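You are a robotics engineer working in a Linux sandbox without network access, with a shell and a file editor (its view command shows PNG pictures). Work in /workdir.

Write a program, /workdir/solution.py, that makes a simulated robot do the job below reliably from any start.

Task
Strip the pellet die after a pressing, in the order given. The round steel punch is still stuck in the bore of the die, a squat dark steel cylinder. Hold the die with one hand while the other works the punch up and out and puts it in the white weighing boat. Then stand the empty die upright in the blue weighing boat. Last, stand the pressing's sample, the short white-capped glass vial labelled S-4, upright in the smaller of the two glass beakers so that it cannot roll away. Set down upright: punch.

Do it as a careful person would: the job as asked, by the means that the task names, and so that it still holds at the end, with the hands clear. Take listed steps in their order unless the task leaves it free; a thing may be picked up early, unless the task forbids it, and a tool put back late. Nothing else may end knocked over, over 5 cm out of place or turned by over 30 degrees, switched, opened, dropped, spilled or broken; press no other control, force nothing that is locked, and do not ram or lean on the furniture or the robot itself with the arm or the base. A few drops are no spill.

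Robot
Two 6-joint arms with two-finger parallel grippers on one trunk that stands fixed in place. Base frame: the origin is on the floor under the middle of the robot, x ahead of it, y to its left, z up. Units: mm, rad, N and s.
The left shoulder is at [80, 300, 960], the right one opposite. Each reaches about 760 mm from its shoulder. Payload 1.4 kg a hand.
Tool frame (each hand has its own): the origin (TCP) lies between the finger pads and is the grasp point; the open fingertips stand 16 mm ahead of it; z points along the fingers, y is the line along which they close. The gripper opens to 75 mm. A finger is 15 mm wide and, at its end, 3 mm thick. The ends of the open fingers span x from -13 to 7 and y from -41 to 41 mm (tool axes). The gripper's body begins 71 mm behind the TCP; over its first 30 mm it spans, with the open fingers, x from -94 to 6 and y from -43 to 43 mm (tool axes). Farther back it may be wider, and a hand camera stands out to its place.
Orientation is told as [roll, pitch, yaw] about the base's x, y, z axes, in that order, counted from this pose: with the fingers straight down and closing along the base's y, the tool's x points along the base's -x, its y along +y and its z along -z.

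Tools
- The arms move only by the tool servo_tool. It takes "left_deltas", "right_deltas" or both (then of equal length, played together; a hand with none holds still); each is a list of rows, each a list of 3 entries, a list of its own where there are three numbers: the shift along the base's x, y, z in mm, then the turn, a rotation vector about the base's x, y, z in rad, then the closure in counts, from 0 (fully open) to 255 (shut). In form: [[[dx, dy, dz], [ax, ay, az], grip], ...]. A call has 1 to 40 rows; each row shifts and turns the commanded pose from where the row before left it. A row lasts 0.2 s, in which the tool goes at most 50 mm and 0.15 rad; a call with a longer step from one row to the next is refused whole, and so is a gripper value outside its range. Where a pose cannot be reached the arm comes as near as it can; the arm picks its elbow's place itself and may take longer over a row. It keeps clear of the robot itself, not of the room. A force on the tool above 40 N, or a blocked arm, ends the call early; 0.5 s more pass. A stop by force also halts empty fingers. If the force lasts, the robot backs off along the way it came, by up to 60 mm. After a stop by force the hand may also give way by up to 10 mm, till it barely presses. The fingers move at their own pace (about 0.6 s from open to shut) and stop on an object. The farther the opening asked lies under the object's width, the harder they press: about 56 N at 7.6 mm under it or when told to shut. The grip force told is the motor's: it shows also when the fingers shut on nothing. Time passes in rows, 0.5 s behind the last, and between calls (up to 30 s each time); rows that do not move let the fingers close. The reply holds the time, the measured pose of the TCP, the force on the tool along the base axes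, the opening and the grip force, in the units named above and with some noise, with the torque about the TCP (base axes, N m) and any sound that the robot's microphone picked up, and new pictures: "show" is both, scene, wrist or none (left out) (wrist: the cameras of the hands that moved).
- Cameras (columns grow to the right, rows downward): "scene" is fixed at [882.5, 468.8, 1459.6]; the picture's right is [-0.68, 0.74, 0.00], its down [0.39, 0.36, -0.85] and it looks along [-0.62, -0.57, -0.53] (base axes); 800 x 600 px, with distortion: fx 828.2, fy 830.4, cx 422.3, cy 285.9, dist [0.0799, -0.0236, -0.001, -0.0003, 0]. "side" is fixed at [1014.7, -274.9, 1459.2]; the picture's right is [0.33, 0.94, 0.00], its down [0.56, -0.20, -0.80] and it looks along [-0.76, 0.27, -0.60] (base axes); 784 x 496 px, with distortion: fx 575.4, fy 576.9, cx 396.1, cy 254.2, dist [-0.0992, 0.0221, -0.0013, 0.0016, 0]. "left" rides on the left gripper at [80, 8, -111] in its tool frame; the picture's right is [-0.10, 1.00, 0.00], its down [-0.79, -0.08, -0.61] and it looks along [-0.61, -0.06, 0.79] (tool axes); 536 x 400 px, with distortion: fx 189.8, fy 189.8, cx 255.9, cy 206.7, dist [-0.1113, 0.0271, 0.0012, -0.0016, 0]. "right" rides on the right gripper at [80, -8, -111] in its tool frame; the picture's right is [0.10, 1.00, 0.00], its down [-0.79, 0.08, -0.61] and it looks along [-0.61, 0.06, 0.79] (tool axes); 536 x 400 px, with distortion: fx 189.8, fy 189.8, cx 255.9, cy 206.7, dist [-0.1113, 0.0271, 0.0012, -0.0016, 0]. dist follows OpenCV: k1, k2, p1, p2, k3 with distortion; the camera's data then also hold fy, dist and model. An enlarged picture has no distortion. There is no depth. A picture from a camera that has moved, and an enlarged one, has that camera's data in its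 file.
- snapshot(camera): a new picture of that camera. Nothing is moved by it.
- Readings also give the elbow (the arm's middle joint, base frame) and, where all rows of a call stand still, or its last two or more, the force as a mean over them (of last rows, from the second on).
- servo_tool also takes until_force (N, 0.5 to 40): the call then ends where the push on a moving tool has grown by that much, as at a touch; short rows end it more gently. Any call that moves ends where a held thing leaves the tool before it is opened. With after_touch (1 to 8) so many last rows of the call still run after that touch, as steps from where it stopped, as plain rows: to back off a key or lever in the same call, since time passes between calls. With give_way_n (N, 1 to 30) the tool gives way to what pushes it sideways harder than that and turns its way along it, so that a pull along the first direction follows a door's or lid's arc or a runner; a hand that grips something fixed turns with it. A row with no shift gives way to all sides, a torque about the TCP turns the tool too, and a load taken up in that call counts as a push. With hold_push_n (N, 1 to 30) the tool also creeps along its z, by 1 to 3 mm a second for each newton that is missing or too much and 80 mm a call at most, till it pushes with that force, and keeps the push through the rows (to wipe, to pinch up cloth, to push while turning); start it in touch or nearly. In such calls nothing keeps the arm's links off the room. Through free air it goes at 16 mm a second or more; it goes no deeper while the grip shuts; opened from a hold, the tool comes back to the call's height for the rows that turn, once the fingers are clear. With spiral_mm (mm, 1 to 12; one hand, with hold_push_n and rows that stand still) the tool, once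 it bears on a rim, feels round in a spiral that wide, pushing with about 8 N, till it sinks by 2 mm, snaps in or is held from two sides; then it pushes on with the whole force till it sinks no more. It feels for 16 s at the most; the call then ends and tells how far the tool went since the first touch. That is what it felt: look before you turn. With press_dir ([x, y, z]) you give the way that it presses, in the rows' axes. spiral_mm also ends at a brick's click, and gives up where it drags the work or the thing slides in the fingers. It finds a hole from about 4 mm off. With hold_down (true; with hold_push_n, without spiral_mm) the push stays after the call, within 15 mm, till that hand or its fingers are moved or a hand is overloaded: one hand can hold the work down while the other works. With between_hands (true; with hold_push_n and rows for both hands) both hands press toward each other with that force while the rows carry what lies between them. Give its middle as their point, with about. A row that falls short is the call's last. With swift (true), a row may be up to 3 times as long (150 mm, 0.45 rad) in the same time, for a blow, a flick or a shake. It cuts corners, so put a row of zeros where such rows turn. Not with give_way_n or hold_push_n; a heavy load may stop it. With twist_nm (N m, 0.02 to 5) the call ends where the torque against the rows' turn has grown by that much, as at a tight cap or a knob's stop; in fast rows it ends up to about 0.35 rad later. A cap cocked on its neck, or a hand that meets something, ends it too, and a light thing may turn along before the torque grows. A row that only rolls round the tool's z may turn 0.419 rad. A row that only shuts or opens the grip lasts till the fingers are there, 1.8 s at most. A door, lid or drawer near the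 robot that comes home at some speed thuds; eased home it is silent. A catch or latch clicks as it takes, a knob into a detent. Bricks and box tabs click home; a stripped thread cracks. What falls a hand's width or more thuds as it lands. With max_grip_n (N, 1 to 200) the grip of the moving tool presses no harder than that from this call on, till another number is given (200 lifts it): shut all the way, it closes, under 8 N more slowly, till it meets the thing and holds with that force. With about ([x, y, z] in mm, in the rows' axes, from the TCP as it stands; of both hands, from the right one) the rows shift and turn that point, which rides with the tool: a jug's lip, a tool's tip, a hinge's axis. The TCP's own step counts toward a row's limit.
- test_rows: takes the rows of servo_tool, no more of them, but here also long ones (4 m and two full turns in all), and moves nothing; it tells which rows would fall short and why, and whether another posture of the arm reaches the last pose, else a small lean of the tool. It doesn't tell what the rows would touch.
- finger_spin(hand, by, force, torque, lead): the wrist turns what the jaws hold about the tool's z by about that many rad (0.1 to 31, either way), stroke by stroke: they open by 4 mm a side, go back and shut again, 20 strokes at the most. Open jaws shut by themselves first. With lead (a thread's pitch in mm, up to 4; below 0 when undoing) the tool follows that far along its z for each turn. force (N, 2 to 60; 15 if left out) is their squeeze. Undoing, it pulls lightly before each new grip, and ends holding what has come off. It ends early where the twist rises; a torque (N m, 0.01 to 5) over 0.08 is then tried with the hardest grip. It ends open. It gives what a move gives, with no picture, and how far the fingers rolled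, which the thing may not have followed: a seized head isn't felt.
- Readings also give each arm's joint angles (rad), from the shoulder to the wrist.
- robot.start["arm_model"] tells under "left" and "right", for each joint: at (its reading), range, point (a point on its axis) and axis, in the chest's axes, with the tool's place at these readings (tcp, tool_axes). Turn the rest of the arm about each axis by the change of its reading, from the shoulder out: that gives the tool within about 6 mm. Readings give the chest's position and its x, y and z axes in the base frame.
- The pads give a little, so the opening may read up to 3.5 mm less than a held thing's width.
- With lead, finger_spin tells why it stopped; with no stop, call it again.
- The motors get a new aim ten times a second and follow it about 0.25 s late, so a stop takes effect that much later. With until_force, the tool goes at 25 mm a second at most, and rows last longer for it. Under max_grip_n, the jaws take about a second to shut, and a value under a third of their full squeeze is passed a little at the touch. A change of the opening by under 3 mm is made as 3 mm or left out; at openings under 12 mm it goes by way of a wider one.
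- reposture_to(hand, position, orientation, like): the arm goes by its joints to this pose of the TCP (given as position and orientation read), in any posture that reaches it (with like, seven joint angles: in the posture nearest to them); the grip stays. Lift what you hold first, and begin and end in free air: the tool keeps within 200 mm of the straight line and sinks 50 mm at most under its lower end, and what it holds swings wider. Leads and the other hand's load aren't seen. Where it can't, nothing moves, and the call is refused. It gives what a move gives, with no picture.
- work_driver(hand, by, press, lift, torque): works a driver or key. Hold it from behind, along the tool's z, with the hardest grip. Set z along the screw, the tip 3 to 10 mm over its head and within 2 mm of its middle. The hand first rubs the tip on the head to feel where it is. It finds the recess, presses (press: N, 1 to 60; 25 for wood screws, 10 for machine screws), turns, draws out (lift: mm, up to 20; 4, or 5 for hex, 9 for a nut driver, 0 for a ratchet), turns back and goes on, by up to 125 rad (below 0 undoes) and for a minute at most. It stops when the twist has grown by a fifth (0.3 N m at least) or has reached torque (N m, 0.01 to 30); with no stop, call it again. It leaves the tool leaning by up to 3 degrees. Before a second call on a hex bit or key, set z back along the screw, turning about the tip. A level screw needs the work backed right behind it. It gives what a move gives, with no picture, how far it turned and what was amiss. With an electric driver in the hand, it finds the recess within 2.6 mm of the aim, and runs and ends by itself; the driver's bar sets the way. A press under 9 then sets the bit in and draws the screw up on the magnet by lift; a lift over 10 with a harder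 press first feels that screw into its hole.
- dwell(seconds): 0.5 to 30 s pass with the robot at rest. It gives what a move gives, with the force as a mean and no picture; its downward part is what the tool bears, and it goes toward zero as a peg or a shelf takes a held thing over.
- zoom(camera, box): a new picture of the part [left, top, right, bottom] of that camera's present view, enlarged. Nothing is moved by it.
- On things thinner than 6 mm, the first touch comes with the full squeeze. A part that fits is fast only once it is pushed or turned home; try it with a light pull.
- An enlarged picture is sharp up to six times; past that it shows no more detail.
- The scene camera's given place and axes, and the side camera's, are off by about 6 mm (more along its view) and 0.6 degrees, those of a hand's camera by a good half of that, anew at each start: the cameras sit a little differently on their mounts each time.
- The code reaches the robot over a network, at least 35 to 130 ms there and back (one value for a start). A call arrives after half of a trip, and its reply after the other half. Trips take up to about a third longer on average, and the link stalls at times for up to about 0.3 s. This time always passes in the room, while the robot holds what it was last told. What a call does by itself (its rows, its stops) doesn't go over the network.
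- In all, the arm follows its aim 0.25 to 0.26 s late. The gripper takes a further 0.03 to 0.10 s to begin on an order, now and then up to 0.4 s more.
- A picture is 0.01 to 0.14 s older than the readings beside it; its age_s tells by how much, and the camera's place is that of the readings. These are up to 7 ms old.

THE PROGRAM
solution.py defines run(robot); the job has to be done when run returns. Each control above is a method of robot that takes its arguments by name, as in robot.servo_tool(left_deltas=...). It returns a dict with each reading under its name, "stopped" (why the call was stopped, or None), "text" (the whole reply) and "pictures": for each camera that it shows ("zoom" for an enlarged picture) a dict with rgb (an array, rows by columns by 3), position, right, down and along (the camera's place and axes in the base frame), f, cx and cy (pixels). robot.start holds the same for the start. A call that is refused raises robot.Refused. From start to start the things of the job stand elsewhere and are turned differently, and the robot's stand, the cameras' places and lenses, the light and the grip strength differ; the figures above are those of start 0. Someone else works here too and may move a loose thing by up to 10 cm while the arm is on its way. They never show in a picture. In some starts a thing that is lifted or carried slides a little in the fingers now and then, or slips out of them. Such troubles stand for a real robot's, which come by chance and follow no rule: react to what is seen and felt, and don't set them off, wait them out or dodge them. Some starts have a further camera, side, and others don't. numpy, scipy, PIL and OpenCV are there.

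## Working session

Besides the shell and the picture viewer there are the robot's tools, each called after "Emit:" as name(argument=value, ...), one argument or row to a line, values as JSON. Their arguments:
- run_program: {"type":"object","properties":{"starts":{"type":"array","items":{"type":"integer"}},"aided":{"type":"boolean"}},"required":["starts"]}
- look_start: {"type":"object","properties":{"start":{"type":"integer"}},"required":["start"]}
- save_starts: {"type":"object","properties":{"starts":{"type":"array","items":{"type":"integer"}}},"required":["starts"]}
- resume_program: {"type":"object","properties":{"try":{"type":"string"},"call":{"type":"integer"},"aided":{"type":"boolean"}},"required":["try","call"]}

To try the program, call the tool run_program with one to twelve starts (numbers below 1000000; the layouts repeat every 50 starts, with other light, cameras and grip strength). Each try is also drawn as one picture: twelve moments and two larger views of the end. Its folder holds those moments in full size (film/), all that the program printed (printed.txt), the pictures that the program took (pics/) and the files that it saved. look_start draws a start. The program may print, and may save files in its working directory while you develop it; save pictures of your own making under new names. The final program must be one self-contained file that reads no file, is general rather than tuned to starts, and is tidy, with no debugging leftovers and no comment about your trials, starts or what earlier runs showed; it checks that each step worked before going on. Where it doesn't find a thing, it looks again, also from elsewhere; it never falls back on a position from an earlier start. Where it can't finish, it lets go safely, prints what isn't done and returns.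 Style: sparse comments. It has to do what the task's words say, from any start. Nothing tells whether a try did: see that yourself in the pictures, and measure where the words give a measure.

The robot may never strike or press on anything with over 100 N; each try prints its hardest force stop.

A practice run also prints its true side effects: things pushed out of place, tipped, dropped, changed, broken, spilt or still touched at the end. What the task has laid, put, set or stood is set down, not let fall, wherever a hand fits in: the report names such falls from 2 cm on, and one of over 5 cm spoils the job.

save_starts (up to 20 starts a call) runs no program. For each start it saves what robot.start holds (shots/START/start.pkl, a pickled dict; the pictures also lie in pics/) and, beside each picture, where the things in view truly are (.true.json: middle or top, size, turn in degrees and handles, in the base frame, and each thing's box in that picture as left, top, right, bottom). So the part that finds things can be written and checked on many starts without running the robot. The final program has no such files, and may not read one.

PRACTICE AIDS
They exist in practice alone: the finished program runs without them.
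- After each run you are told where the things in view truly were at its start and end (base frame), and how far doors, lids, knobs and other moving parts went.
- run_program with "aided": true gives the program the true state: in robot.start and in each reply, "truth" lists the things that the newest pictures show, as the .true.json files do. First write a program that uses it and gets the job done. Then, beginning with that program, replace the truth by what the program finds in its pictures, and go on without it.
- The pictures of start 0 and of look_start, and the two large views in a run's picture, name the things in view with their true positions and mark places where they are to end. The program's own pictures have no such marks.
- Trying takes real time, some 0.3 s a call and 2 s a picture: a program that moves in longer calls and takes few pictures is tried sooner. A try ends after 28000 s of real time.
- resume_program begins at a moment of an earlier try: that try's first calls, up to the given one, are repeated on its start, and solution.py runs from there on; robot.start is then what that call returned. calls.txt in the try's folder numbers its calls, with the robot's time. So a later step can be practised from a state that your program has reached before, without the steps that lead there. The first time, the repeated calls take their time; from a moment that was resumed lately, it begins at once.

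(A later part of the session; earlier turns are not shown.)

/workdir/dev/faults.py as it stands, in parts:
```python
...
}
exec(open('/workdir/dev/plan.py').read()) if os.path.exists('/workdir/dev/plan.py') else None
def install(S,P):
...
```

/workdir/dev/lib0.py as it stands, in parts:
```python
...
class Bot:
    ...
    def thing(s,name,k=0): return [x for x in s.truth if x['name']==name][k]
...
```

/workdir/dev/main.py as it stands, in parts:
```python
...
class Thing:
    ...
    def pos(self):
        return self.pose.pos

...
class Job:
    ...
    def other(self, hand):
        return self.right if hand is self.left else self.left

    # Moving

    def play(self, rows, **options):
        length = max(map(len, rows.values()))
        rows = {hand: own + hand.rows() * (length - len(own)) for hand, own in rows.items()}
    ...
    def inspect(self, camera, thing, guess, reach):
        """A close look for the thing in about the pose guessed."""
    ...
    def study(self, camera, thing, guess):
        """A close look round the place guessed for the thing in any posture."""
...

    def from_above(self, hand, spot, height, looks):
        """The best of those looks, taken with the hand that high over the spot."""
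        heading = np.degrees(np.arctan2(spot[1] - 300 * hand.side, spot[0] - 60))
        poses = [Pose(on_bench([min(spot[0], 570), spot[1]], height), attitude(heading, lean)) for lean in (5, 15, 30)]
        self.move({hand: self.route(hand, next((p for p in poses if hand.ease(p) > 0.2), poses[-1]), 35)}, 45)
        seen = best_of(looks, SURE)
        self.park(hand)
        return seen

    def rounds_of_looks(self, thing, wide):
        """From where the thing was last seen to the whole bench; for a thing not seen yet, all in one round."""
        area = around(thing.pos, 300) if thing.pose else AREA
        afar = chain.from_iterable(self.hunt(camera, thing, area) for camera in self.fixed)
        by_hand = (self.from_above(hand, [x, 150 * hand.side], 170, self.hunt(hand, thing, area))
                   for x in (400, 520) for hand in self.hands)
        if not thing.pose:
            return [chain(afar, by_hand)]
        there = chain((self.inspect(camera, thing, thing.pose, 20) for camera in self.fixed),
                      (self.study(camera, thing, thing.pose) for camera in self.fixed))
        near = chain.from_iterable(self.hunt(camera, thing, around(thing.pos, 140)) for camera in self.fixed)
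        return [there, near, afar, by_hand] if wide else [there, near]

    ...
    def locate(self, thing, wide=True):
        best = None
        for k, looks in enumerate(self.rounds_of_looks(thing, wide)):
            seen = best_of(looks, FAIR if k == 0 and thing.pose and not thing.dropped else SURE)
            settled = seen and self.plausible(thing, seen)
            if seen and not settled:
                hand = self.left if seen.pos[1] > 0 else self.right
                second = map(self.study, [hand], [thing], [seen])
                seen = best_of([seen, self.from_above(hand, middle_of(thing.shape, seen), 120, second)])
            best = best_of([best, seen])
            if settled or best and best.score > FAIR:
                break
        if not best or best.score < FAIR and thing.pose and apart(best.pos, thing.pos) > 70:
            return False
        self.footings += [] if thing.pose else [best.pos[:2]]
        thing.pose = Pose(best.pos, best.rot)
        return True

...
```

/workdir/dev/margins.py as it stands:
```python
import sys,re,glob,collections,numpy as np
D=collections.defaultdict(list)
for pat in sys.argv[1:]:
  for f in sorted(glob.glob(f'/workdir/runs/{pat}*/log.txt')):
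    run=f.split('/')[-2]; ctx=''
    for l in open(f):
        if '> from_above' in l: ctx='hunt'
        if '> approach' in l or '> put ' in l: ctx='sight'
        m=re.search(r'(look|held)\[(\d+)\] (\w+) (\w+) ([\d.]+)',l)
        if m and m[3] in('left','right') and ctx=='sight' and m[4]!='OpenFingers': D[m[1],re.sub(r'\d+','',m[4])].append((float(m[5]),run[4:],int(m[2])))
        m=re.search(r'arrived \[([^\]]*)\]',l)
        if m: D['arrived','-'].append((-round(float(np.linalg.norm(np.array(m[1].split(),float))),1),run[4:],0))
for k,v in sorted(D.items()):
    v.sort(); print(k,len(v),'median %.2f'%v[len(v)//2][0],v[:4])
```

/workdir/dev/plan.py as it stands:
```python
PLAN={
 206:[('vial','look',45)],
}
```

Emit:
run_program(
  starts=[300,301,302,304,305,310,317,334],
  aided=true,
)

```text
start 300: the program ran to its end; ended at 174 s after 165 calls; force stops 0; side effects: none; picture: runs/025_start300/film.png
truly, at the start (base frame, mm): pellet die middle [450.0, -50.0, 880.0], turned -90.0 degrees; die punch middle [450.0, -50.0, 893.0], turned -90.0 degrees; weighing boat middle [457.0, 146.0, 870.0], turned 62.0 degrees; weighing boat middle [577.0, -89.0, 870.0], turned -108.0 degrees; vial middle [410.0, -250.0, 890.0], turned -90.0 degrees; small beaker middle [490.0, -196.0, 898.0], turned 132.0 degrees; vial cap middle [410.0, -250.0, 917.0], turned -90.0 degrees; tall vial middle [650.0, 400.0, 908.0], turned -90.0 degrees; vial cap middle [650.0, 400.0, 953.0], turned -90.0 degrees; teaspoon middle [640.0, 180.0, 867.0], turned -86.0 degrees; stirring rod middle [630.0, -400.0, 863.0], turned -88.0 degrees; tall vial middle [650.0, 577.0, 911.0], turned -80.0 degrees; vial cap middle [650.0, 577.0, 956.0], turned -80.0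 degrees; balance tare button middle [752.0, 150.0, 917.0], slid to -0.0 (shut 0.0, open 2.0); vial middle [650.0, 608.0, 893.0], turned -88.0 degrees; vial cap middle [650.0, 608.0, 920.0], turned -88.0 degrees
truly, at the end (base frame, mm): pellet die middle [575.0, -91.0, 887.0], turned -105.0 degrees; die punch middle [458.0, 147.0, 889.0], turned -25.0 degrees; weighing boat middle [458.0, 146.0, 870.0], turned 62.0 degrees; weighing boat middle [575.0, -91.0, 870.0], turned -108.0 degrees; vial middle [489.0, -194.0, 893.0], turned -85.0 degrees; small beaker middle [490.0, -196.0, 898.0], turned 132.0 degrees; vial cap middle [489.0, -194.0, 920.0], turned -85.0 degrees; vial cap middle [650.0, 400.0, 953.0], turned -90.0 degrees; tall vial middle [650.0, 400.0, 908.0], turned -90.0 degrees; stirring rod middle [630.0, -400.0, 863.0], turned -88.0 degrees; teaspoon middle [640.0, 180.0, 867.0], turned -86.0 degrees; vial cap middle [650.0, 577.0, 956.0], turned -80.0 degrees; tall vial middle [650.0, 577.0, 911.0], turned -80.0 degrees; vial cap middle [650.0, 608.0, 920.0], turned -88.0 degrees
truly, parts that move: balance tare button slides from 0 (shut) to 2 (open) mm: -0 at the start, -0 to -0 on the way, -0 at the end; pellet press power button slides from 0 (shut) to 2 (open) mm: -0 at the start, -0 to -0 on the way, -0 at the end; pellet press release button slides from 0 (shut) to 2 (open) mm: -0 at the start, -0 to -0 on the way, -0 at the end; balance right door slides from 0 (shut) to 150 (open) mm: 0 at the start, 0 to 0 on the way, 0 at the end; pellet press start button slides from 0 (shut) to 2 (open) mm: -0 at the start, -0 to -0 on the way, -0 at the end
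Done: the punch, the die and the vial stand in their places.

start 301: the program ran to its end; ended at 146 s after 134 calls; force stops 0; side effects: none; picture: runs/025_start301/film.png
truly, at the start (base frame, mm): pellet die middle [500.0, 0.0, 880.0], turned -90.0 degrees; die punch middle [500.0, 0.0, 893.0], turned -90.0 degrees; weighing boat middle [579.0, 235.0, 870.0], turned 61.0 degrees; weighing boat middle [596.0, -118.0, 870.0], turned 10.0 degrees; vial middle [460.0, -200.0, 890.0], turned -90.0 degrees; small beaker middle [573.0, -339.0, 898.0], turned 14.0 degrees; vial cap middle [460.0, -200.0, 917.0], turned -90.0 degrees; stirring rod middle [680.0, -350.0, 863.0], turned -88.0 degrees; teaspoon middle [690.0, 230.0, 867.0], turned -86.0 degrees; tall vial middle [700.0, 450.0, 908.0], turned -90.0 degrees; vial cap middle [700.0, 450.0, 953.0], turned -90.0 degrees; pellet press power button middle [780.0, -405.0, 955.0], slid to -0.0 (shut 0.0, open 2.0); balance tare button middle [802.0, 200.0, 917.0], slid to -0.0 (shut 0.0, open 2.0); pellet press release button middle [807.0, -405.0, 976.0], slid to -0.0 (shut 0.0, open 2.0); top bench unit drawer middle [650.0, -600.0, 688.0], slid to 0.0 (shut 0.0, open 475.0); tall vial middle [700.0, 627.0, 911.0], turned -80.0 degrees
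truly, at the end (base frame, mm): pellet die middle [595.0, -119.0, 887.0], turned -100.0 degrees; die punch middle [578.0, 235.0, 889.0], turned -9.0 degrees; weighing boat middle [579.0, 235.0, 870.0], turned 61.0 degrees; weighing boat middle [595.0, -119.0, 870.0], turned 10.0 degrees; vial middle [573.0, -340.0, 893.0], turned -104.0 degrees; small beaker middle [572.0, -340.0, 898.0], turned 14.0 degrees; vial cap middle [573.0, -340.0, 920.0], turned -104.0 degrees; vial cap middle [700.0, 450.0, 953.0], turned -90.0 degrees; stirring rod middle [680.0, -350.0, 863.0], turned -88.0 degrees; tall vial middle [700.0, 450.0, 908.0], turned -90.0 degrees; teaspoon middle [690.0, 230.0, 867.0], turned -86.0 degrees
truly, parts that move: pellet press power button slides from 0 (shut) to 2 (open) mm: -0 at the start, -0 to -0 on the way, -0 at the end; balance tare button slides from 0 (shut) to 2 (open) mm: -0 at the start, -0 to -0 on the way, -0 at the end; pellet press release button slides from 0 (shut) to 2 (open) mm: -0 at the start, -0 to -0 on the way, -0 at the end; top bench unit drawer slides from 0 (shut) to 475 (open) mm: 0 at the start, 0 to 0 on the way, 0 at the end; balance right door slides from 0 (shut) to 150 (open) mm: 0 at the start, 0 to 0 on the way, 0 at the end; pellet press guard door turns from 0 (shut) to 115 (open) degrees: 0 at the start, 0 to 0 on the way, 0 at the end; pellet press start button slides from 0 (shut) to 2 (open) mm: -0 at the start, -0 to -0 on the way, -0 at the end; mixer cup slides from 0 (shut) to 3 (open) mm: -0 at the start, -0 to -0 on the way, -0 at the end
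Done: the punch, the die and the vial stand in their places.

start 302: the program ran to its end; ended at 213 s after 203 calls; force stops 0; side effects: none; picture: runs/025_start302/film.png
truly, at the start (base frame, mm): pellet die middle [500.0, 0.0, 880.0], turned -90.0 degrees; die punch middle [500.0, 0.0, 893.0], turned -90.0 degrees; weighing boat middle [507.0, 112.0, 870.0], turned -10.0 degrees; weighing boat middle [522.0, -110.0, 870.0], turned 64.0 degrees; vial middle [460.0, -200.0, 890.0], turned -90.0 degrees; small beaker middle [611.0, -249.0, 898.0], turned -161.0 degrees; vial cap middle [460.0, -200.0, 917.0], turned -90.0 degrees; stirring rod middle [680.0, -350.0, 863.0], turned -88.0 degrees; teaspoon middle [690.0, 230.0, 867.0], turned -86.0 degrees; tall vial middle [700.0, 450.0, 908.0], turned -90.0 degrees; vial cap middle [700.0, 450.0, 953.0], turned -90.0 degrees; pellet press power button middle [780.0, -405.0, 955.0], slid to -0.0 (shut 0.0, open 2.0); balance tare button middle [802.0, 200.0, 917.0], slid to -0.0 (shut 0.0, open 2.0); pellet press release button middle [807.0, -405.0, 976.0], slid to -0.0 (shut 0.0, open 2.0); top bench unit drawer middle [650.0, -600.0, 688.0], slid to 0.0 (shut 0.0, open 475.0); tall vial middle [700.0, 627.0, 911.0], turned -80.0 degrees
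truly, at the end (base frame, mm): pellet die middle [521.0, -112.0, 887.0], turned -114.0 degrees; die punch middle [507.0, 111.0, 889.0], turned -35.0 degrees; weighing boat middle [509.0, 111.0, 870.0], turned -10.0 degrees; weighing boat middle [521.0, -112.0, 870.0], turned 64.0 degrees; vial middle [612.0, -250.0, 893.0], turned -104.0 degrees; small beaker middle [611.0, -249.0, 898.0], turned -162.0 degrees; vial cap middle [612.0, -250.0, 920.0], turned -104.0 degrees; stirring rod middle [680.0, -350.0, 863.0], turned -88.0 degrees; vial cap middle [700.0, 450.0, 953.0], turned -90.0 degrees; tall vial middle [700.0, 450.0, 908.0], turned -90.0 degrees; teaspoon middle [690.0, 230.0, 867.0], turned -86.0 degrees
truly, parts that move: pellet press power button slides from 0 (shut) to 2 (open) mm: -0 at the start, -0 to -0 on the way, -0 at the end; balance tare button slides from 0 (shut) to 2 (open) mm: -0 at the start, -0 to -0 on the way, -0 at the end; pellet press release button slides from 0 (shut) to 2 (open) mm: -0 at the start, -0 to -0 on the way, -0 at the end; top bench unit drawer slides from 0 (shut) to 475 (open) mm: 0 at the start, 0 to 0 on the way, 0 at the end; balance right door slides from 0 (shut) to 150 (open) mm: 0 at the start, 0 to 0 on the way, 0 at the end; pellet press guard door turns from 0 (shut) to 115 (open) degrees: 0 at the start, 0 to 0 on the way, 0 at the end; pellet press start button slides from 0 (shut) to 2 (open) mm: -0 at the start, -0 to -0 on the way, -0 at the end; pellet press ram slides from 0 (shut) to 10 (open) mm: -0 at the start, -0 to -0 on the way, -0 at the end
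Done: the punch, the die and the vial stand in their places.

start 304: the program ran to its end; ended at 154 s after 139 calls; force stops 0; side effects: none; picture: runs/025_start304/film.png
truly, at the start (base frame, mm): pellet die middle [400.0, 50.0, 880.0], turned -90.0 degrees; die punch middle [400.0, 50.0, 893.0], turned -90.0 degrees; weighing boat middle [396.0, 224.0, 870.0], turned 70.0 degrees; weighing boat middle [533.0, -94.0, 870.0], turned 90.0 degrees; vial middle [360.0, -150.0, 890.0], turned -90.0 degrees; small beaker middle [383.0, -213.0, 898.0], turned 103.0 degrees; stirring rod middle [580.0, -300.0, 863.0], turned -88.0 degrees; pellet press power button middle [680.0, -355.0, 955.0], slid to -0.0 (shut 0.0, open 2.0); vial cap middle [360.0, -150.0, 917.0], turned -90.0 degrees; pellet press release button middle [707.0, -355.0, 976.0], slid to -0.0 (shut 0.0, open 2.0); vortex mixer middle [667.0, -520.0, 897.0], turned -90.0 degrees; mixer cup middle [670.0, -520.0, 942.0], slid to -0.0 (shut 0.0, open 3.0); teaspoon middle [590.0, 280.0, 867.0], turned -86.0 degrees; magnetic stir bar middle [591.0, -640.0, 864.0], turned -70.0 degrees; tall vial middle [600.0, 500.0, 908.0], turned -90.0 degrees; vial cap middle [600.0, 500.0, 953.0], turned -90.0 degrees
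truly, at the end (base frame, mm): pellet die middle [531.0, -95.0, 887.0], turned -106.0 degrees; die punch middle [394.0, 225.0, 889.0], turned -85.0 degrees; weighing boat middle [397.0, 224.0, 870.0], turned 70.0 degrees; weighing boat middle [531.0, -95.0, 870.0], turned 90.0 degrees; vial middle [377.0, -215.0, 893.0], turned -164.0 degrees; small beaker middle [383.0, -213.0, 898.0], turned 103.0 degrees; vial cap middle [377.0, -215.0, 920.0], turned -164.0 degrees; stirring rod middle [580.0, -300.0, 863.0], turned -88.0 degrees; vial cap middle [600.0, 500.0, 953.0], turned -90.0 degrees; teaspoon middle [590.0, 280.0, 867.0], turned -86.0 degrees; tall vial middle [600.0, 500.0, 908.0], turned -90.0 degrees; pellet press power button middle [680.0, -355.0, 955.0], slid to -0.0 (shut 0.0, open 2.0); pellet press release button middle [707.0, -355.0, 976.0], slid to -0.0 (shut 0.0, open 2.0); balance tare button middle [702.0, 250.0, 917.0], slid to -0.0 (shut 0.0, open 2.0); mixer cup middle [670.0, -520.0, 942.0], slid to -0.0 (shut 0.0, open 3.0); vortex mixer middle [667.0, -520.0, 897.0], turned -90.0 degrees
truly, parts that move: pellet press power button slides from 0 (shut) to 2 (open) mm: -0 at the start, -0 to -0 on the way, -0 at the end; pellet press release button slides from 0 (shut) to 2 (open) mm: -0 at the start, -0 to -0 on the way, -0 at the end; mixer cup slides from 0 (shut) to 3 (open) mm: -0 at the start, -0 to -0 on the way, -0 at the end; balance tare button slides from 0 (shut) to 2 (open) mm: -0 at the start, -0 to -0 on the way, -0 at the end; pellet press start button slides from 0 (shut) to 2 (open) mm: -0 at the start, -0 to -0 on the way, -0 at the end
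Setback: the die isn't where it was.
Done: the punch, the die and the vial stand in their places.

start 305: the program ran to its end; ended at 152 s after 142 calls; force stops 0; side effects: none; picture: runs/025_start305/film.png
truly, at the start (base frame, mm): pellet die middle [500.0, 50.0, 880.0], turned -90.0 degrees; die punch middle [500.0, 50.0, 893.0], turned -90.0 degrees; weighing boat middle [521.0, 192.0, 870.0], turned 71.0 degrees; weighing boat middle [623.0, 45.0, 870.0], turned -173.0 degrees; vial middle [460.0, -150.0, 890.0], turned -90.0 degrees; small beaker middle [558.0, -243.0, 898.0], turned 150.0 degrees; vial cap middle [460.0, -150.0, 917.0], turned -90.0 degrees; stirring rod middle [680.0, -300.0, 863.0], turned -88.0 degrees; teaspoon middle [690.0, 280.0, 867.0], turned -86.0 degrees; tall vial middle [700.0, 500.0, 908.0], turned -90.0 degrees; vial cap middle [700.0, 500.0, 953.0], turned -90.0 degrees; pellet press power button middle [780.0, -355.0, 955.0], slid to -0.0 (shut 0.0, open 2.0); top bench unit drawer middle [650.0, -550.0, 688.0], slid to 0.0 (shut 0.0, open 475.0); balance tare button middle [802.0, 250.0, 917.0], slid to -0.0 (shut 0.0, open 2.0); pellet press release button middle [807.0, -355.0, 976.0], slid to -0.0 (shut 0.0, open 2.0); vortex mixer middle [767.0, -520.0, 897.0], turned -90.0 degrees
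truly, at the end (base frame, mm): pellet die middle [625.0, 45.0, 887.0], turned -87.0 degrees; die punch middle [523.0, 193.0, 889.0], turned -41.0 degrees; weighing boat middle [521.0, 192.0, 870.0], turned 71.0 degrees; weighing boat middle [625.0, 45.0, 870.0], turned -173.0 degrees; vial middle [558.0, -243.0, 893.0], turned -100.0 degrees; small beaker middle [558.0, -243.0, 898.0], turned 150.0 degrees; vial cap middle [558.0, -243.0, 920.0], turned -100.0 degrees; stirring rod middle [680.0, -300.0, 863.0], turned -88.0 degrees; teaspoon middle [690.0, 280.0, 867.0], turned -86.0 degrees; vial cap middle [700.0, 500.0, 953.0], turned -90.0 degrees; tall vial middle [700.0, 500.0, 908.0], turned -90.0 degrees
truly, parts that move: pellet press power button slides from 0 (shut) to 2 (open) mm: -0 at the start, -0 to -0 on the way, -0 at the end; top bench unit drawer slides from 0 (shut) to 475 (open) mm: 0 at the start, 0 to 0 on the way, 0 at the end; balance tare button slides from 0 (shut) to 2 (open) mm: -0 at the start, -0 to -0 on the way, -0 at the end; pellet press release button slides from 0 (shut) to 2 (open) mm: -0 at the start, -0 to -0 on the way, -0 at the end; balance right door slides from 0 (shut) to 150 (open) mm: 0 at the start, 0 to 0 on the way, 0 at the end; pellet press start button slides from 0 (shut) to 2 (open) mm: -0 at the start, -0 to -0 on the way, -0 at the end; mixer cup slides from 0 (shut) to 3 (open) mm: -0 at the start, -0 to -0 on the way, -0 at the end
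Done: the punch, the die and the vial stand in their places.

start 310: the program ran to its end; ended at 164 s after 156 calls; force stops 0; side effects: none; picture: runs/025_start310/film.png
truly, at the start (base frame, mm): pellet die middle [450.0, -50.0, 880.0], turned -90.0 degrees; die punch middle [450.0, -50.0, 893.0], turned -90.0 degrees; weighing boat middle [555.0, 20.0, 870.0], turned -31.0 degrees; weighing boat middle [540.0, -150.0, 870.0], turned 38.0 degrees; vial middle [410.0, -250.0, 890.0], turned -90.0 degrees; small beaker middle [520.0, -295.0, 898.0], turned 152.0 degrees; vial cap middle [410.0, -250.0, 917.0], turned -90.0 degrees; tall vial middle [650.0, 400.0, 908.0], turned -90.0 degrees; vial cap middle [650.0, 400.0, 953.0], turned -90.0 degrees; teaspoon middle [640.0, 180.0, 867.0], turned -86.0 degrees; stirring rod middle [630.0, -400.0, 863.0], turned -88.0 degrees; tall vial middle [650.0, 577.0, 911.0], turned -80.0 degrees; vial cap middle [650.0, 577.0, 956.0], turned -80.0 degrees; balance tare button middle [752.0, 150.0, 917.0], slid to -0.0 (shut 0.0, open 2.0); vial middle [650.0, 608.0, 893.0], turned -88.0 degrees; vial cap middle [650.0, 608.0, 920.0], turned -88.0 degrees
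truly, at the end (base frame, mm): pellet die middle [540.0, -151.0, 887.0], turned -110.0 degrees; die punch middle [556.0, 22.0, 889.0], turned -38.0 degrees; weighing boat middle [556.0, 19.0, 870.0], turned -31.0 degrees; weighing boat middle [541.0, -151.0, 870.0], turned 38.0 degrees; vial middle [519.0, -293.0, 893.0], turned -100.0 degrees; small beaker middle [520.0, -295.0, 898.0], turned 153.0 degrees; vial cap middle [519.0, -293.0, 920.0], turned -100.0 degrees; vial cap middle [650.0, 400.0, 953.0], turned -90.0 degrees; tall vial middle [650.0, 400.0, 908.0], turned -90.0 degrees; stirring rod middle [630.0, -400.0, 863.0], turned -88.0 degrees; teaspoon middle [640.0, 180.0, 867.0], turned -86.0 degrees; vial cap middle [650.0, 577.0, 956.0], turned -80.0 degrees; tall vial middle [650.0, 577.0, 911.0], turned -80.0 degrees; pellet press power button middle [730.0, -455.0, 955.0], slid to -0.0 (shut 0.0, open 2.0); vial cap middle [650.0, 608.0, 920.0], turned -88.0 degrees; vial middle [650.0, 608.0, 893.0], turned -88.0 degrees
truly, parts that move: balance tare button slides from 0 (shut) to 2 (open) mm: -0 at the start, -0 to -0 on the way, -0 at the end; pellet press power button slides from 0 (shut) to 2 (open) mm: -0 at the start, -0 to -0 on the way, -0 at the end; pellet press release button slides from 0 (shut) to 2 (open) mm: -0 at the start, -0 to -0 on the way, -0 at the end; balance right door slides from 0 (shut) to 150 (open) mm: 0 at the start, 0 to 0 on the way, 0 at the end; pellet press guard door turns from 0 (shut) to 115 (open) degrees: 0 at the start, 0 to 0 on the way, 0 at the end; pellet press start button slides from 0 (shut) to 2 (open) mm: -0 at the start, -0 to -0 on the way, -0 at the end; pellet press ram slides from 0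 (shut) to 10 (open) mm: -0 at the start, -0 to -0 on the way, -0 at the end; pellet press screw pad slides from 0 (shut) to 70 (open) mm: 0 at the start, 0 to 0 on the way, 0 at the end
Setback: the die left the fingers.
Done: the punch, the die and the vial stand in their places.

start 317: the program ran to its end; ended at 250 s after 232 calls; force stops 0; side effects: none; picture: runs/025_start317/film.png
truly, at the start (base frame, mm): pellet die middle [450.0, 0.0, 880.0], turned -90.0 degrees; die punch middle [450.0, 0.0, 893.0], turned -90.0 degrees; weighing boat middle [501.0, 237.0, 870.0], turned 34.0 degrees; weighing boat middle [586.0, 84.0, 870.0], turned -55.0 degrees; vial middle [410.0, -200.0, 890.0], turned -90.0 degrees; small beaker middle [454.0, -128.0, 898.0], turned 162.0 degrees; vial cap middle [410.0, -200.0, 917.0], turned -90.0 degrees; stirring rod middle [630.0, -350.0, 863.0], turned -88.0 degrees; teaspoon middle [640.0, 230.0, 867.0], turned -86.0 degrees; tall vial middle [650.0, 450.0, 908.0], turned -90.0 degrees; vial cap middle [650.0, 450.0, 953.0], turned -90.0 degrees; pellet press power button middle [730.0, -405.0, 955.0], slid to -0.0 (shut 0.0, open 2.0); balance tare button middle [752.0, 200.0, 917.0], slid to -0.0 (shut 0.0, open 2.0); pellet press release button middle [757.0, -405.0, 976.0], slid to -0.0 (shut 0.0, open 2.0); tall vial middle [650.0, 627.0, 911.0], turned -80.0 degrees; pellet press start button middle [785.0, -405.0, 998.0], slid to -0.0 (shut 0.0, open 2.0)
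truly, at the end (base frame, mm): pellet die middle [588.0, 85.0, 887.0], turned -70.0 degrees; die punch middle [496.0, 239.0, 889.0], turned -1.0 degrees; weighing boat middle [503.0, 237.0, 870.0], turned 34.0 degrees; weighing boat middle [588.0, 85.0, 870.0], turned -55.0 degrees; vial middle [451.0, -128.0, 893.0], turned -85.0 degrees; small beaker middle [454.0, -128.0, 898.0], turned 162.0 degrees; vial cap middle [451.0, -128.0, 920.0], turned -85.0 degrees; stirring rod middle [630.0, -350.0, 863.0], turned -88.0 degrees; vial cap middle [650.0, 450.0, 953.0], turned -90.0 degrees; tall vial middle [650.0, 450.0, 908.0], turned -90.0 degrees; teaspoon middle [640.0, 230.0, 867.0], turned -86.0 degrees
truly, parts that move: pellet press power button slides from 0 (shut) to 2 (open) mm: -0 at the start, -0 to -0 on the way, -0 at the end; balance tare button slides from 0 (shut) to 2 (open) mm: -0 at the start, -0 to -0 on the way, -0 at the end; pellet press release button slides from 0 (shut) to 2 (open) mm: -0 at the start, -0 to -0 on the way, -0 at the end; pellet press start button slides from 0 (shut) to 2 (open) mm: -0 at the start, -0 to -0 on the way, -0 at the end; balance right door slides from 0 (shut) to 150 (open) mm: 0 at the start, 0 to 0 on the way, 0 at the end; pellet press guard door turns from 0 (shut) to 115 (open) degrees: 0 at the start, 0 to 0 on the way, 0 at the end
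Setback: the die left the fingers.
Setback: the punch left the fingers.
Done: the punch, the die and the vial stand in their places.

start 334: the program ran to its end; ended at 480 s after 292 calls; force stops 0; side effects: none; picture: runs/025_start334/film.png
truly, at the start (base frame, mm): pellet die middle [500.0, 50.0, 880.0], turned -90.0 degrees; die punch middle [500.0, 50.0, 893.0], turned -90.0 degrees; weighing boat middle [463.0, 158.0, 870.0], turned -132.0 degrees; weighing boat middle [599.0, 67.0, 870.0], turned -82.0 degrees; vial middle [460.0, -150.0, 890.0], turned -90.0 degrees; small beaker middle [553.0, -48.0, 898.0], turned -56.0 degrees; vial cap middle [460.0, -150.0, 917.0], turned -90.0 degrees; stirring rod middle [680.0, -300.0, 863.0], turned -88.0 degrees; teaspoon middle [690.0, 280.0, 867.0], turned -86.0 degrees; tall vial middle [700.0, 500.0, 908.0], turned -90.0 degrees; vial cap middle [700.0, 500.0, 953.0], turned -90.0 degrees; top bench unit drawer middle [650.0, -550.0, 688.0], slid to 0.0 (shut 0.0, open 475.0); balance tare button middle [802.0, 250.0, 917.0], slid to -0.0 (shut 0.0, open 2.0); vortex mixer middle [767.0, -520.0, 897.0], turned -90.0 degrees; mixer cup middle [770.0, -520.0, 942.0], slid to -0.0 (shut 0.0, open 3.0); magnetic stir bar middle [691.0, -640.0, 864.0], turned -70.0 degrees
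truly, at the end (base frame, mm): pellet die middle [598.0, 67.0, 887.0], turned -78.0 degrees; die punch middle [464.0, 158.0, 889.0], turned -49.0 degrees; weighing boat middle [465.0, 157.0, 870.0], turned -132.0 degrees; weighing boat middle [599.0, 67.0, 870.0], turned -83.0 degrees; vial middle [606.0, -119.0, 893.0], turned -87.0 degrees; small beaker middle [606.0, -122.0, 898.0], turned -48.0 degrees; vial cap middle [606.0, -119.0, 920.0], turned -87.0 degrees; stirring rod middle [680.0, -300.0, 863.0], turned -88.0 degrees; vial cap middle [700.0, 500.0, 953.0], turned -90.0 degrees; teaspoon middle [690.0, 280.0, 867.0], turned -86.0 degrees; tall vial middle [700.0, 500.0, 908.0], turned -90.0 degrees
truly, parts that move: top bench unit drawer slides from 0 (shut) to 475 (open) mm: 0 at the start, 0 to 0 on the way, 0 at the end; balance tare button slides from 0 (shut) to 2 (open) mm: -0 at the start, -0 to -0 on the way, -0 at the end; mixer cup slides from 0 (shut) to 3 (open) mm: -0 at the start, -0 to -0 on the way, -0 at the end; pellet press power button slides from 0 (shut) to 2 (open) mm: -0 at the start, -0 to -0 on the way, -0 at the end; balance right door slides from 0 (shut) to 150 (open) mm: 0 at the start, 0 to 0 on the way, 0 at the end; pellet press release button slides from 0 (shut) to 2 (open) mm: -0 at the start, -0 to -0 on the way, -0 at the end; pellet press guard door turns from 0 (shut) to 115 (open) degrees: 0 at the start, 0 to 0 on the way, 0 at the end; pellet press start button slides from 0 (shut) to 2 (open) mm: -0 at the start, -0 to -0 on the way, -0 at the end
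Setback: the die left the fingers.
Setback: the die left the fingers.
Done: the punch, the die and the vial stand in their places.
```

```bash
cd /workdir; head -2 runs/025_start334/log.txt; ./lg2 025_start334 | cut -c1-200 | head -120
```

```text
  0.0 #0 cwd /workdir/runs/025_start334
  0.0 #0 NO SIDE CAMERA
 0.0 #0 cwd /workdir/runs/025_start334
 0.0 #0 NO SIDE CAMERA
 4.7 #15 stock B[600.1 56.5] W[462. 145.7] die [498.8 37.] | vial [ 459.5 -162.5 859. ]
 4.7 #15 roomier_spot left 0.11 = [438.8 -43.] 
 4.7 #15 plan_transfer die g31   = (0.79 g31 left -30.00 30) 
 4.7 #15 > approach left die -30 30 [0, 1, 2]
 29.0 #27 > put_aside left
 31.1 #28 STOPPED stopped in row 5 (left hand): the held thing left the tool; the commanded pose is now the measured one
 31.1 #28 ! put_aside the die left the fingers
 35.3 #36 study[17] scene die [470.4 -10.8 918.9] axis [0.02, -0.01, -1.0] 0.26 | true [491. 36. 880.] tilt 0
 35.3 #38 study[18] scene die [489.7 21.8 860.7] axis [-0.0, 0.01, 1.0] 0.72 | true [491. 36. 880.] tilt 0
 35.3 #39 stock B[597.5 53.3] W[461.3 144.1] die [489.9 22.5] | vial [ 459.3 -162.7 859. ]
 35.3 #39 roomier_spot left 0.33 = [449.9 42.5] 
 35.3 #39 plan_transfer die g31   = (0.79 g31 left -30.00 30) 
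 35.3 #39 > approach left die -30 30 [0, 1, 2]
 63.0 #55 > put_aside left
 64.9 #56 STOPPED stopped in row 4 (left hand): the held thing left the tool; the commanded pose is now the measured one
 64.9 #56 ! put_aside the die left the fingers
 68.5 #62 stock B[597.2 52.8] W[461.1 143.6] die [463.6 33.7] | vial [ 459.2 -162.9 859. ]
 68.5 #62 roomier_spot left 0.31 = [443.6 -46.3] 
 68.5 #62 plan_transfer die g31   = (0.79 g31 right 40.00 30) 
 68.5 #62 > approach right die 40 30 [0, 1, 2]
 86.8 #76 MOVE off right [ 2.1 -0.5 1.2] calls 5 q [40.2 45. 61.5 45.3 -0.6 -0.6]
 90.6 #81 > put_aside right
103.6 #96 study[41] scene vial [ 459.4 -161.7 861.5] axis [-0.02, -0.03, 1.0] 0.36 | true [ 460. -150. 890.] tilt 0
103.6 #98 study[42] scene vial [326.7 -69.1 919.7] axis [0.0, -0.0, -1.0] 0.39 | true [ 460. -150. 890.] tilt 0
103.6 #99 study[43] scene vial [354.3 5.3 863.9] axis [-0.11, -0.33, 0.94] 0.30 | true [ 460. -150. 890.] tilt 0
103.6 #100 study[44] scene vial [ 406.6 -296.2 868.3] axis [-0.63, -0.15, 0.76] 0.33 | true [ 460. -150. 890.] tilt 0
103.6 #108 > from_above left 170
139.4 #111 study[52] left vial [ 791.7 -357.3 868.5] axis [-0.52, 0.62, 0.59] 0.35 | true [ 460. -150. 890.] tilt 0
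139.4 #112 study[53] left vial [ 831.6 -347.7 873.9] axis [-0.59, 0.75, 0.29] 0.44 | true [ 460. -150. 890.] tilt 0
139.4 #113 study[54] left vial [ 326.9 -187.4 872.3] axis [-1.0, -0.05, 0.0] 0.42 | true [ 460. -150. 890.] tilt 0
139.4 #114 study[55] left vial [356.7 23.3 868.8] axis [-0.04, 0.96, 0.29] 0.29 | true [ 460. -150. 890.] tilt 0
159.3 #116 > from_above right 170
161.7 #119 study[57] right vial [ 451.8 -160. 862.1] axis [0.0, -0.0, 1.0] 0.62 | true [ 460. -150. 890.] tilt 0
161.7 #120 study[58] right vial [346.8 -28. 866.9] axis [-0.13, -0.8, 0.59] 0.37 | true [ 460. -150. 890.] tilt 0
161.7 #121 study[59] right vial [ 688.5 -112.6 871.6] axis [-0.25, 0.97, -0.05] 0.35 | true [ 460. -150. 890.] tilt 0
161.7 #122 study[60] right vial [458.9 129.8 872.4] axis [-0.36, -0.74, 0.56] 0.32 | true [ 460. -150. 890.] tilt 0
185.7 #124 > from_above left 170
188.7 #127 study[62] left vial [407.7 -24. 875.2] axis [1.0, -0.0, 0.01] 0.29 | true [ 460. -150. 890.] tilt 0
188.7 #128 study[63] left vial [710.4 -96.7 869.9] axis [-0.69, 0.5, 0.53] 0.26 | true [ 460. -150. 890.] tilt 0
188.7 #129 study[64] left vial [ 777.3 -327.3 887.7] axis [0.42, -0.88, -0.22] 0.33 | true [ 460. -150. 890.] tilt 0
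188.7 #130 study[65] left vial [ 648.7 -228.8 889.7] axis [0.71, -0.61, -0.35] 0.38 | true [ 460. -150. 890.] tilt 0
209.1 #132 > from_above right 170
212.1 #135 study[67] right vial [ 455.4 -164.5 863.1] axis [-0.01, 0.0, 1.0] 0.73 | true [ 460. -150. 890.] tilt 0
231.0 #136 stock B[597. 52.6] W[461. 143.4] die [441.3 -50.1] | vial [ 456.5 -163.7 859. ]
231.0 #136 > approach right die 80 59 [0, 1]
237.0 #140 > approach left die -75 63 [0, 1, 2]
248.8 #150 > approach right die 80 59 [2]
265.8 #164 > put left white boat
289.4 #186 study[85] scene vial [ 459.1 -161.8 862.6] axis [-0.02, -0.03, 1.0] 0.43 | true [ 460. -150. 890.] tilt 0
289.4 #188 study[86] scene vial [324.7 -74.4 915.8] axis [0.0, -0.03, -1.0] 0.36 | true [ 460. -150. 890.] tilt 0
289.4 #189 study[87] scene vial [353.8 -3.3 922.2] axis [0.0, 0.01, -1.0] 0.30 | true [ 460. -150. 890.] tilt 0
289.4 #190 study[88] scene vial [326.4 -70.2 917. ] axis [-0.0, -0.0, -1.0] 0.40 | true [ 460. -150. 890.] tilt 0
289.4 #198 > from_above left 170
323.1 #201 study[96] left vial [660.3 -62. 875.7] axis [0.57, 0.82, -0.04] 0.39 | true [ 460. -150. 890.] tilt 0
323.1 #202 study[97] left vial [ 582.8 -147.1 869.3] axis [-0.55, 0.75, 0.38] 0.40 | true [ 460. -150. 890.] tilt 0
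323.1 #203 study[98] left vial [457.9 142.7 860.7] axis [-0.03, 0.02, 1.0] 0.40 | true [ 460. -150. 890.] tilt 0
323.1 #204 study[99] left vial [ 337.1 -192.7 871.9] axis [-1.0, -0.08, 0.01] 0.40 | true [ 460. -150. 890.] tilt 0
342.6 #206 > from_above right 170
345.1 #209 study[101] right vial [ 453.1 -163.2 862.2] axis [0.0, -0.0, 1.0] 0.64 | true [ 460. -150. 890.] tilt 0
345.1 #210 study[102] right vial [ 686.7 -122. 874.9] axis [-0.23, 0.97, -0.06] 0.35 | true [ 460. -150. 890.] tilt 0
345.1 #211 study[103] right vial [349.3 -20. 870.5] axis [-0.15, -0.81, 0.56] 0.30 | true [ 460. -150. 890.] tilt 0
345.1 #212 study[104] right vial [453.7 138.5 869.4] axis [-0.13, -0.31, 0.94] 0.38 | true [ 460. -150. 890.] tilt 0
366.0 #213 > from_above left 170
369.0 #216 study[105] left vial [672.4 -82.2 872.3] axis [0.1, 1.0, 0.0] 0.28 | true [ 460. -150. 890.] tilt 0
369.0 #217 study[106] left vial [ 818.7 -367.2 873.2] axis [0.11, 0.99, -0.02] 0.28 | true [ 460. -150. 890.] tilt 0
369.0 #218 study[107] left vial [ 684.1 -281.1 870. ] axis [-0.43, 0.83, 0.34] 0.40 | true [ 460. -150. 890.] tilt 0
369.0 #219 study[108] left vial [410.2 -41.7 868.6] axis [1.0, 0.02, -0.0] 0.27 | true [ 460. -150. 890.] tilt 0
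388.1 #221 > from_above right 170
391.1 #224 study[110] right vial [ 456.4 -164.9 863.5] axis [-0.01, -0.01, 1.0] 0.74 | true [ 460. -150. 890.] tilt 0
410.2 #226 stock B[597. 52.5] W[463.3 142.7] die [441.9 -49.6] | vial [ 457.5 -164.3 859. ] | punch [463. 145.1 863. ]
410.2 #226 plan_transfer die g31   blue boat = (0.79 g31 left -40.00 40) 
410.2 #226 > approach left die -40 40 [0, 1, 2]
424.7 #239 > put left blue boat
441.3 #257 study[126] scene vial [ 457.9 -163.3 862.6] axis [-0.0, -0.01, 1.0] 0.45 | true [ 460. -150. 890.] tilt 0
441.3 #258 stock B[596.5 52.2] W[463.3 142.8] die [597. 52.9 867. ] | vial [ 458.8 -162.6 859. ] | punch [462.9 144.9 863. ]
441.3 #258 plan_transfer vial g57   small beaker = (0.79 g57 right 20.00 46) 
441.3 #258 > approach right vial 20 46 [0, 1, 2]
458.2 #271 > put right small beaker
478.3 #292 stock B[596.4 52.2] W[463.3 142.7] die [596.9 52.9 867. ] | vial [ 605.4 -132.6 863. ] | punch [462.9 144.9 863. ]
478.3 #292 end; real 1222 {'servo_tool': 409, 'zoom': 500, 'snapshot': 60}
```

```bash
cd /workdir; for d in runs/025_*; do ls $d/pics/000_side.png 2>&1 | tail -1; done; python dev/margins.py 025 | tail -30; grep -h "MOVE off" runs/025_*/log.txt | grep -v "calls 1 " | sed 's/ q .*//'
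```

```text
runs/025_start300/pics/000_side.png
runs/025_start301/pics/000_side.png
runs/025_start302/pics/000_side.png
runs/025_start304/pics/000_side.png
runs/025_start305/pics/000_side.png
runs/025_start310/pics/000_side.png
runs/025_start317/pics/000_side.png
runs/025_start334/pics/000_side.png
('arrived', '-') 42 median -1.20 [(-2.3, 'start317', 0), (-2.0, 'start300', 0), (-2.0, 'start305', 0), (-2.0, 'start334', 0)]
('held', 'DIE') 25 median 0.58 [(0.51, 'start302', 68), (0.51, 'start302', 70), (0.54, 'start301', 32), (0.54, 'start310', 43)]
('held', 'LABELLED_VIAL') 24 median 0.49 [(0.38, 'start302', 87), (0.38, 'start305', 45), (0.38, 'start334', 136), (0.41, 'start334', 132)]
('held', 'LOADED') 11 median 0.61 [(0.56, 'start334', 34), (0.59, 'start302', 40), (0.6, 'start302', 39), (0.6, 'start334', 35)]
('held', 'PUNCH') 16 median 0.62 [(0.52, 'start310', 16), (0.55, 'start310', 18), (0.57, 'start304', 18), (0.59, 'start302', 55)]
('look', 'BEAKER') 16 median 0.63 [(0.48, 'start300', 56), (0.48, 'start334', 133), (0.5, 'start301', 46), (0.51, 'start317', 83)]
('look', 'BOAT') 32 median 0.76 [(0.59, 'start300', 41), (0.63, 'start305', 31), (0.63, 'start310', 15), (0.64, 'start304', 40)]
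('look', 'DIE') 38 median 0.60 [(0.1, 'start304', 26), (0.52, 'start302', 64), (0.52, 'start302', 66), (0.52, 'start302', 67)]
('look', 'LOADED') 102 median 0.60 [(0.52, 'start302', 52), (0.52, 'start310', 9), (0.53, 'start310', 10), (0.53, 'start334', 72)]
('look', 'VIAL') 32 median 0.64 [(0.49, 'start334', 130), (0.52, 'start302', 82), (0.52, 'start334', 131), (0.53, 'start302', 81)]
 34.8 #35   MOVE off left [-0.7 -0.1  2.1] calls 4
132.9 #122   MOVE off right [-1.8  0.1 -1.1] calls 4
203.2 #193   MOVE off right [ 1.5  0.5 -1.5] calls 4
 39.4 #36   MOVE off right [-0.8 -0.  -2. ] calls 4
 86.8 #76   MOVE off right [ 2.1 -0.5  1.2] calls 5
```

```bash
cd /workdir; for d in 025_start334 025_start310 025_start317; do echo == $d; grep -B9 "STOPPED" runs/$d/log.txt | grep -E "arrived|grip |check_hold|held\[|STOPPED|> put" | cut -c1-190; done; echo; grep -h "grip .* 0 200" runs/02[0-5]_*/log.txt | awk '{print $NF}' | sort -n | awk '{a[NR]=$1} END{print a[1],a[int(NR/4)],a[int(NR/2)],a[NR]}'
```

```text
== 025_start334
 24.8 #23   arrived [ 0.1 -0.3 -0.2] shift [  3.8 -15.1  -0. ] err [-0.6  0.2  0.1  1.3  1.6  1.5]
 26.9 #24 grip left 0 200 = None width 51.5 force 52.2
 29.0 #27   held[11] left LOADED0 0.61 [21.4  0.  38.3] d [-0.6  0.   0.3] tilt 149.5 | true [498.  50. 891.] tilt 1
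 29.0 #27 check_hold left = None hold [21.4  0.  38. ] swing -30.2 side 0.3 w 51.5 load 7.7
 29.0 #27 > put_aside left
 31.1 #28 STOPPED stopped in row 5 (left hand): the held thing left the tool; the commanded pose is now the measured one
 59.3 #51   arrived [-1.2  0.2 -0.8] shift [  3.7 -14.3  -0. ] err [-0.6  0.3  0.   1.3  1.7  1.5]
 61.2 #52 grip left 0 200 = None width 51.5 force 52.0
 63.0 #55   held[24] left LOADED0 0.61 [22.4  0.2 39.4] d [-0.8  0.2 -0.4] tilt 149.9 | true [489.  37. 890.] tilt 1
 63.0 #55 check_hold left = None hold [22.4  0.2 39.4] swing -30.1 side -0.0 w 51.5 load 7.6
 63.0 #55 > put_aside left
 64.9 #56 STOPPED stopped in row 4 (left hand): the held thing left the tool; the commanded pose is now the measured one
== 025_start310
 83.7 #74   arrived [ 0.4 -0.9 -0.8] shift [-6.5 -3.2  0. ] err [-0.  -0.1 -0.  -1.2  0.4 -0.9]
 85.6 #75 grip right 0 200 = None width 51.4 force 54.5
 87.7 #78   held[29] right DIE 0.57 [21.1 -0.  37.9] d [-0.4 -0.  -0.3] tilt 149.5 | true [453. -49. 895.] tilt 0
 87.7 #78 check_hold right = None hold [21.1 -0.  37.9] swing -30.5 side 0.1 w 51.4 load 5.6
 87.7 #78 > put right blue boat
 90.3 #79 STOPPED stopped in row 5 (right hand): the held thing left the tool; the commanded pose is now the measured one
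== 025_start317
 23.0 #23   arrived [-0.4  0.5 -0.8] shift [-4.4 16.6  0. ] err [ 0.8  0.2  0.1  0.5 -2.9 -2.5]
 24.9 #24 grip right 0 200 = None width 51.5 force 50.3
 26.9 #27   held[11] right LOADED0 0.65 [21.7 -0.1 38.3] d [-0.2 -0.1  0.3] tilt 149.6 | true [451.   0. 889.] tilt 0
 26.9 #27 check_hold right = None hold [21.6 -0.1 38.1] swing -30.1 side -0.2 w 51.5 load 8.1
 26.9 #27 > put_aside right
 29.0 #28 STOPPED stopped in row 4 (right hand): the held thing left the tool; the commanded pose is now the measured one
 90.0 #82   arrived [-0.8  0.  -0.9] shift [-4.8 15.  -0. ] err [ 0.8  0.2  0.2  0.2 -2.7 -2.5]
 92.3 #83 grip right 0 200 = None width 51.6 force 50.5
 95.7 #86 STOPPED stopped in row 1 (left hand): the held thing left the tool; the commanded pose is now the measured one

49.2 51.5 53.6 60.2
```

```bash
cd /workdir; cp dev/main.py dev/main_v8.py; python - <<'E'
s=open('dev/main.py').read()
def rep(a,b):
    global s
    assert s.count(a)==1,(a,s.count(a)); s=s.replace(a,b)
rep('''        return self.right if hand is self.left else self.left

''','''        return self.right if hand is self.left else self.left

    def nearer(self, point):
        return self.left if point[1] > 0 else self.right

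''')
rep('''    def from_above(self, hand, spot, height, looks):''','''    def revisit(self, cameras, thing):
        yield from (self.inspect(camera, thing, thing.pose, 20) for camera in cameras)
        yield from (self.study(camera, thing, thing.pose) for camera in cameras)

    def from_above(self, hand, spot, height, looks):''')
rep('''        there = chain((self.inspect(camera, thing, thing.pose, 20) for camera in self.fixed),
                      (self.study(camera, thing, thing.pose) for camera in self.fixed))
''','''        there = self.revisit(self.fixed, thing)
''')
rep('''        return [there, near, afar, by_hand] if wide else [there, near]''',
'''        overhead = (self.from_above(hand, thing.pos, 120, self.revisit([hand], thing)) for hand in [self.nearer(thing.pos)])
        return [there, near, overhead, afar, by_hand] if wide else [there, near]''')
rep('''                hand = self.left if seen.pos[1] > 0 else self.right
''','''                hand = self.nearer(seen.pos)
''')
open('dev/main.py','w').write(s)
open('dev/plan.py','w').write('''PLAN={
 306:[('punch','look',45),('vial','look',45)],
 307:[('die','look',55),('vial','lift',40)],
 408:[('punch','pulled',0),('vial','look',45)],
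 411:[('punch','look',45),('die','rim',0)],
 312:[('punch','lift',40),('vial','look',40)],
}
''')
E
```

```text
(no output)
```

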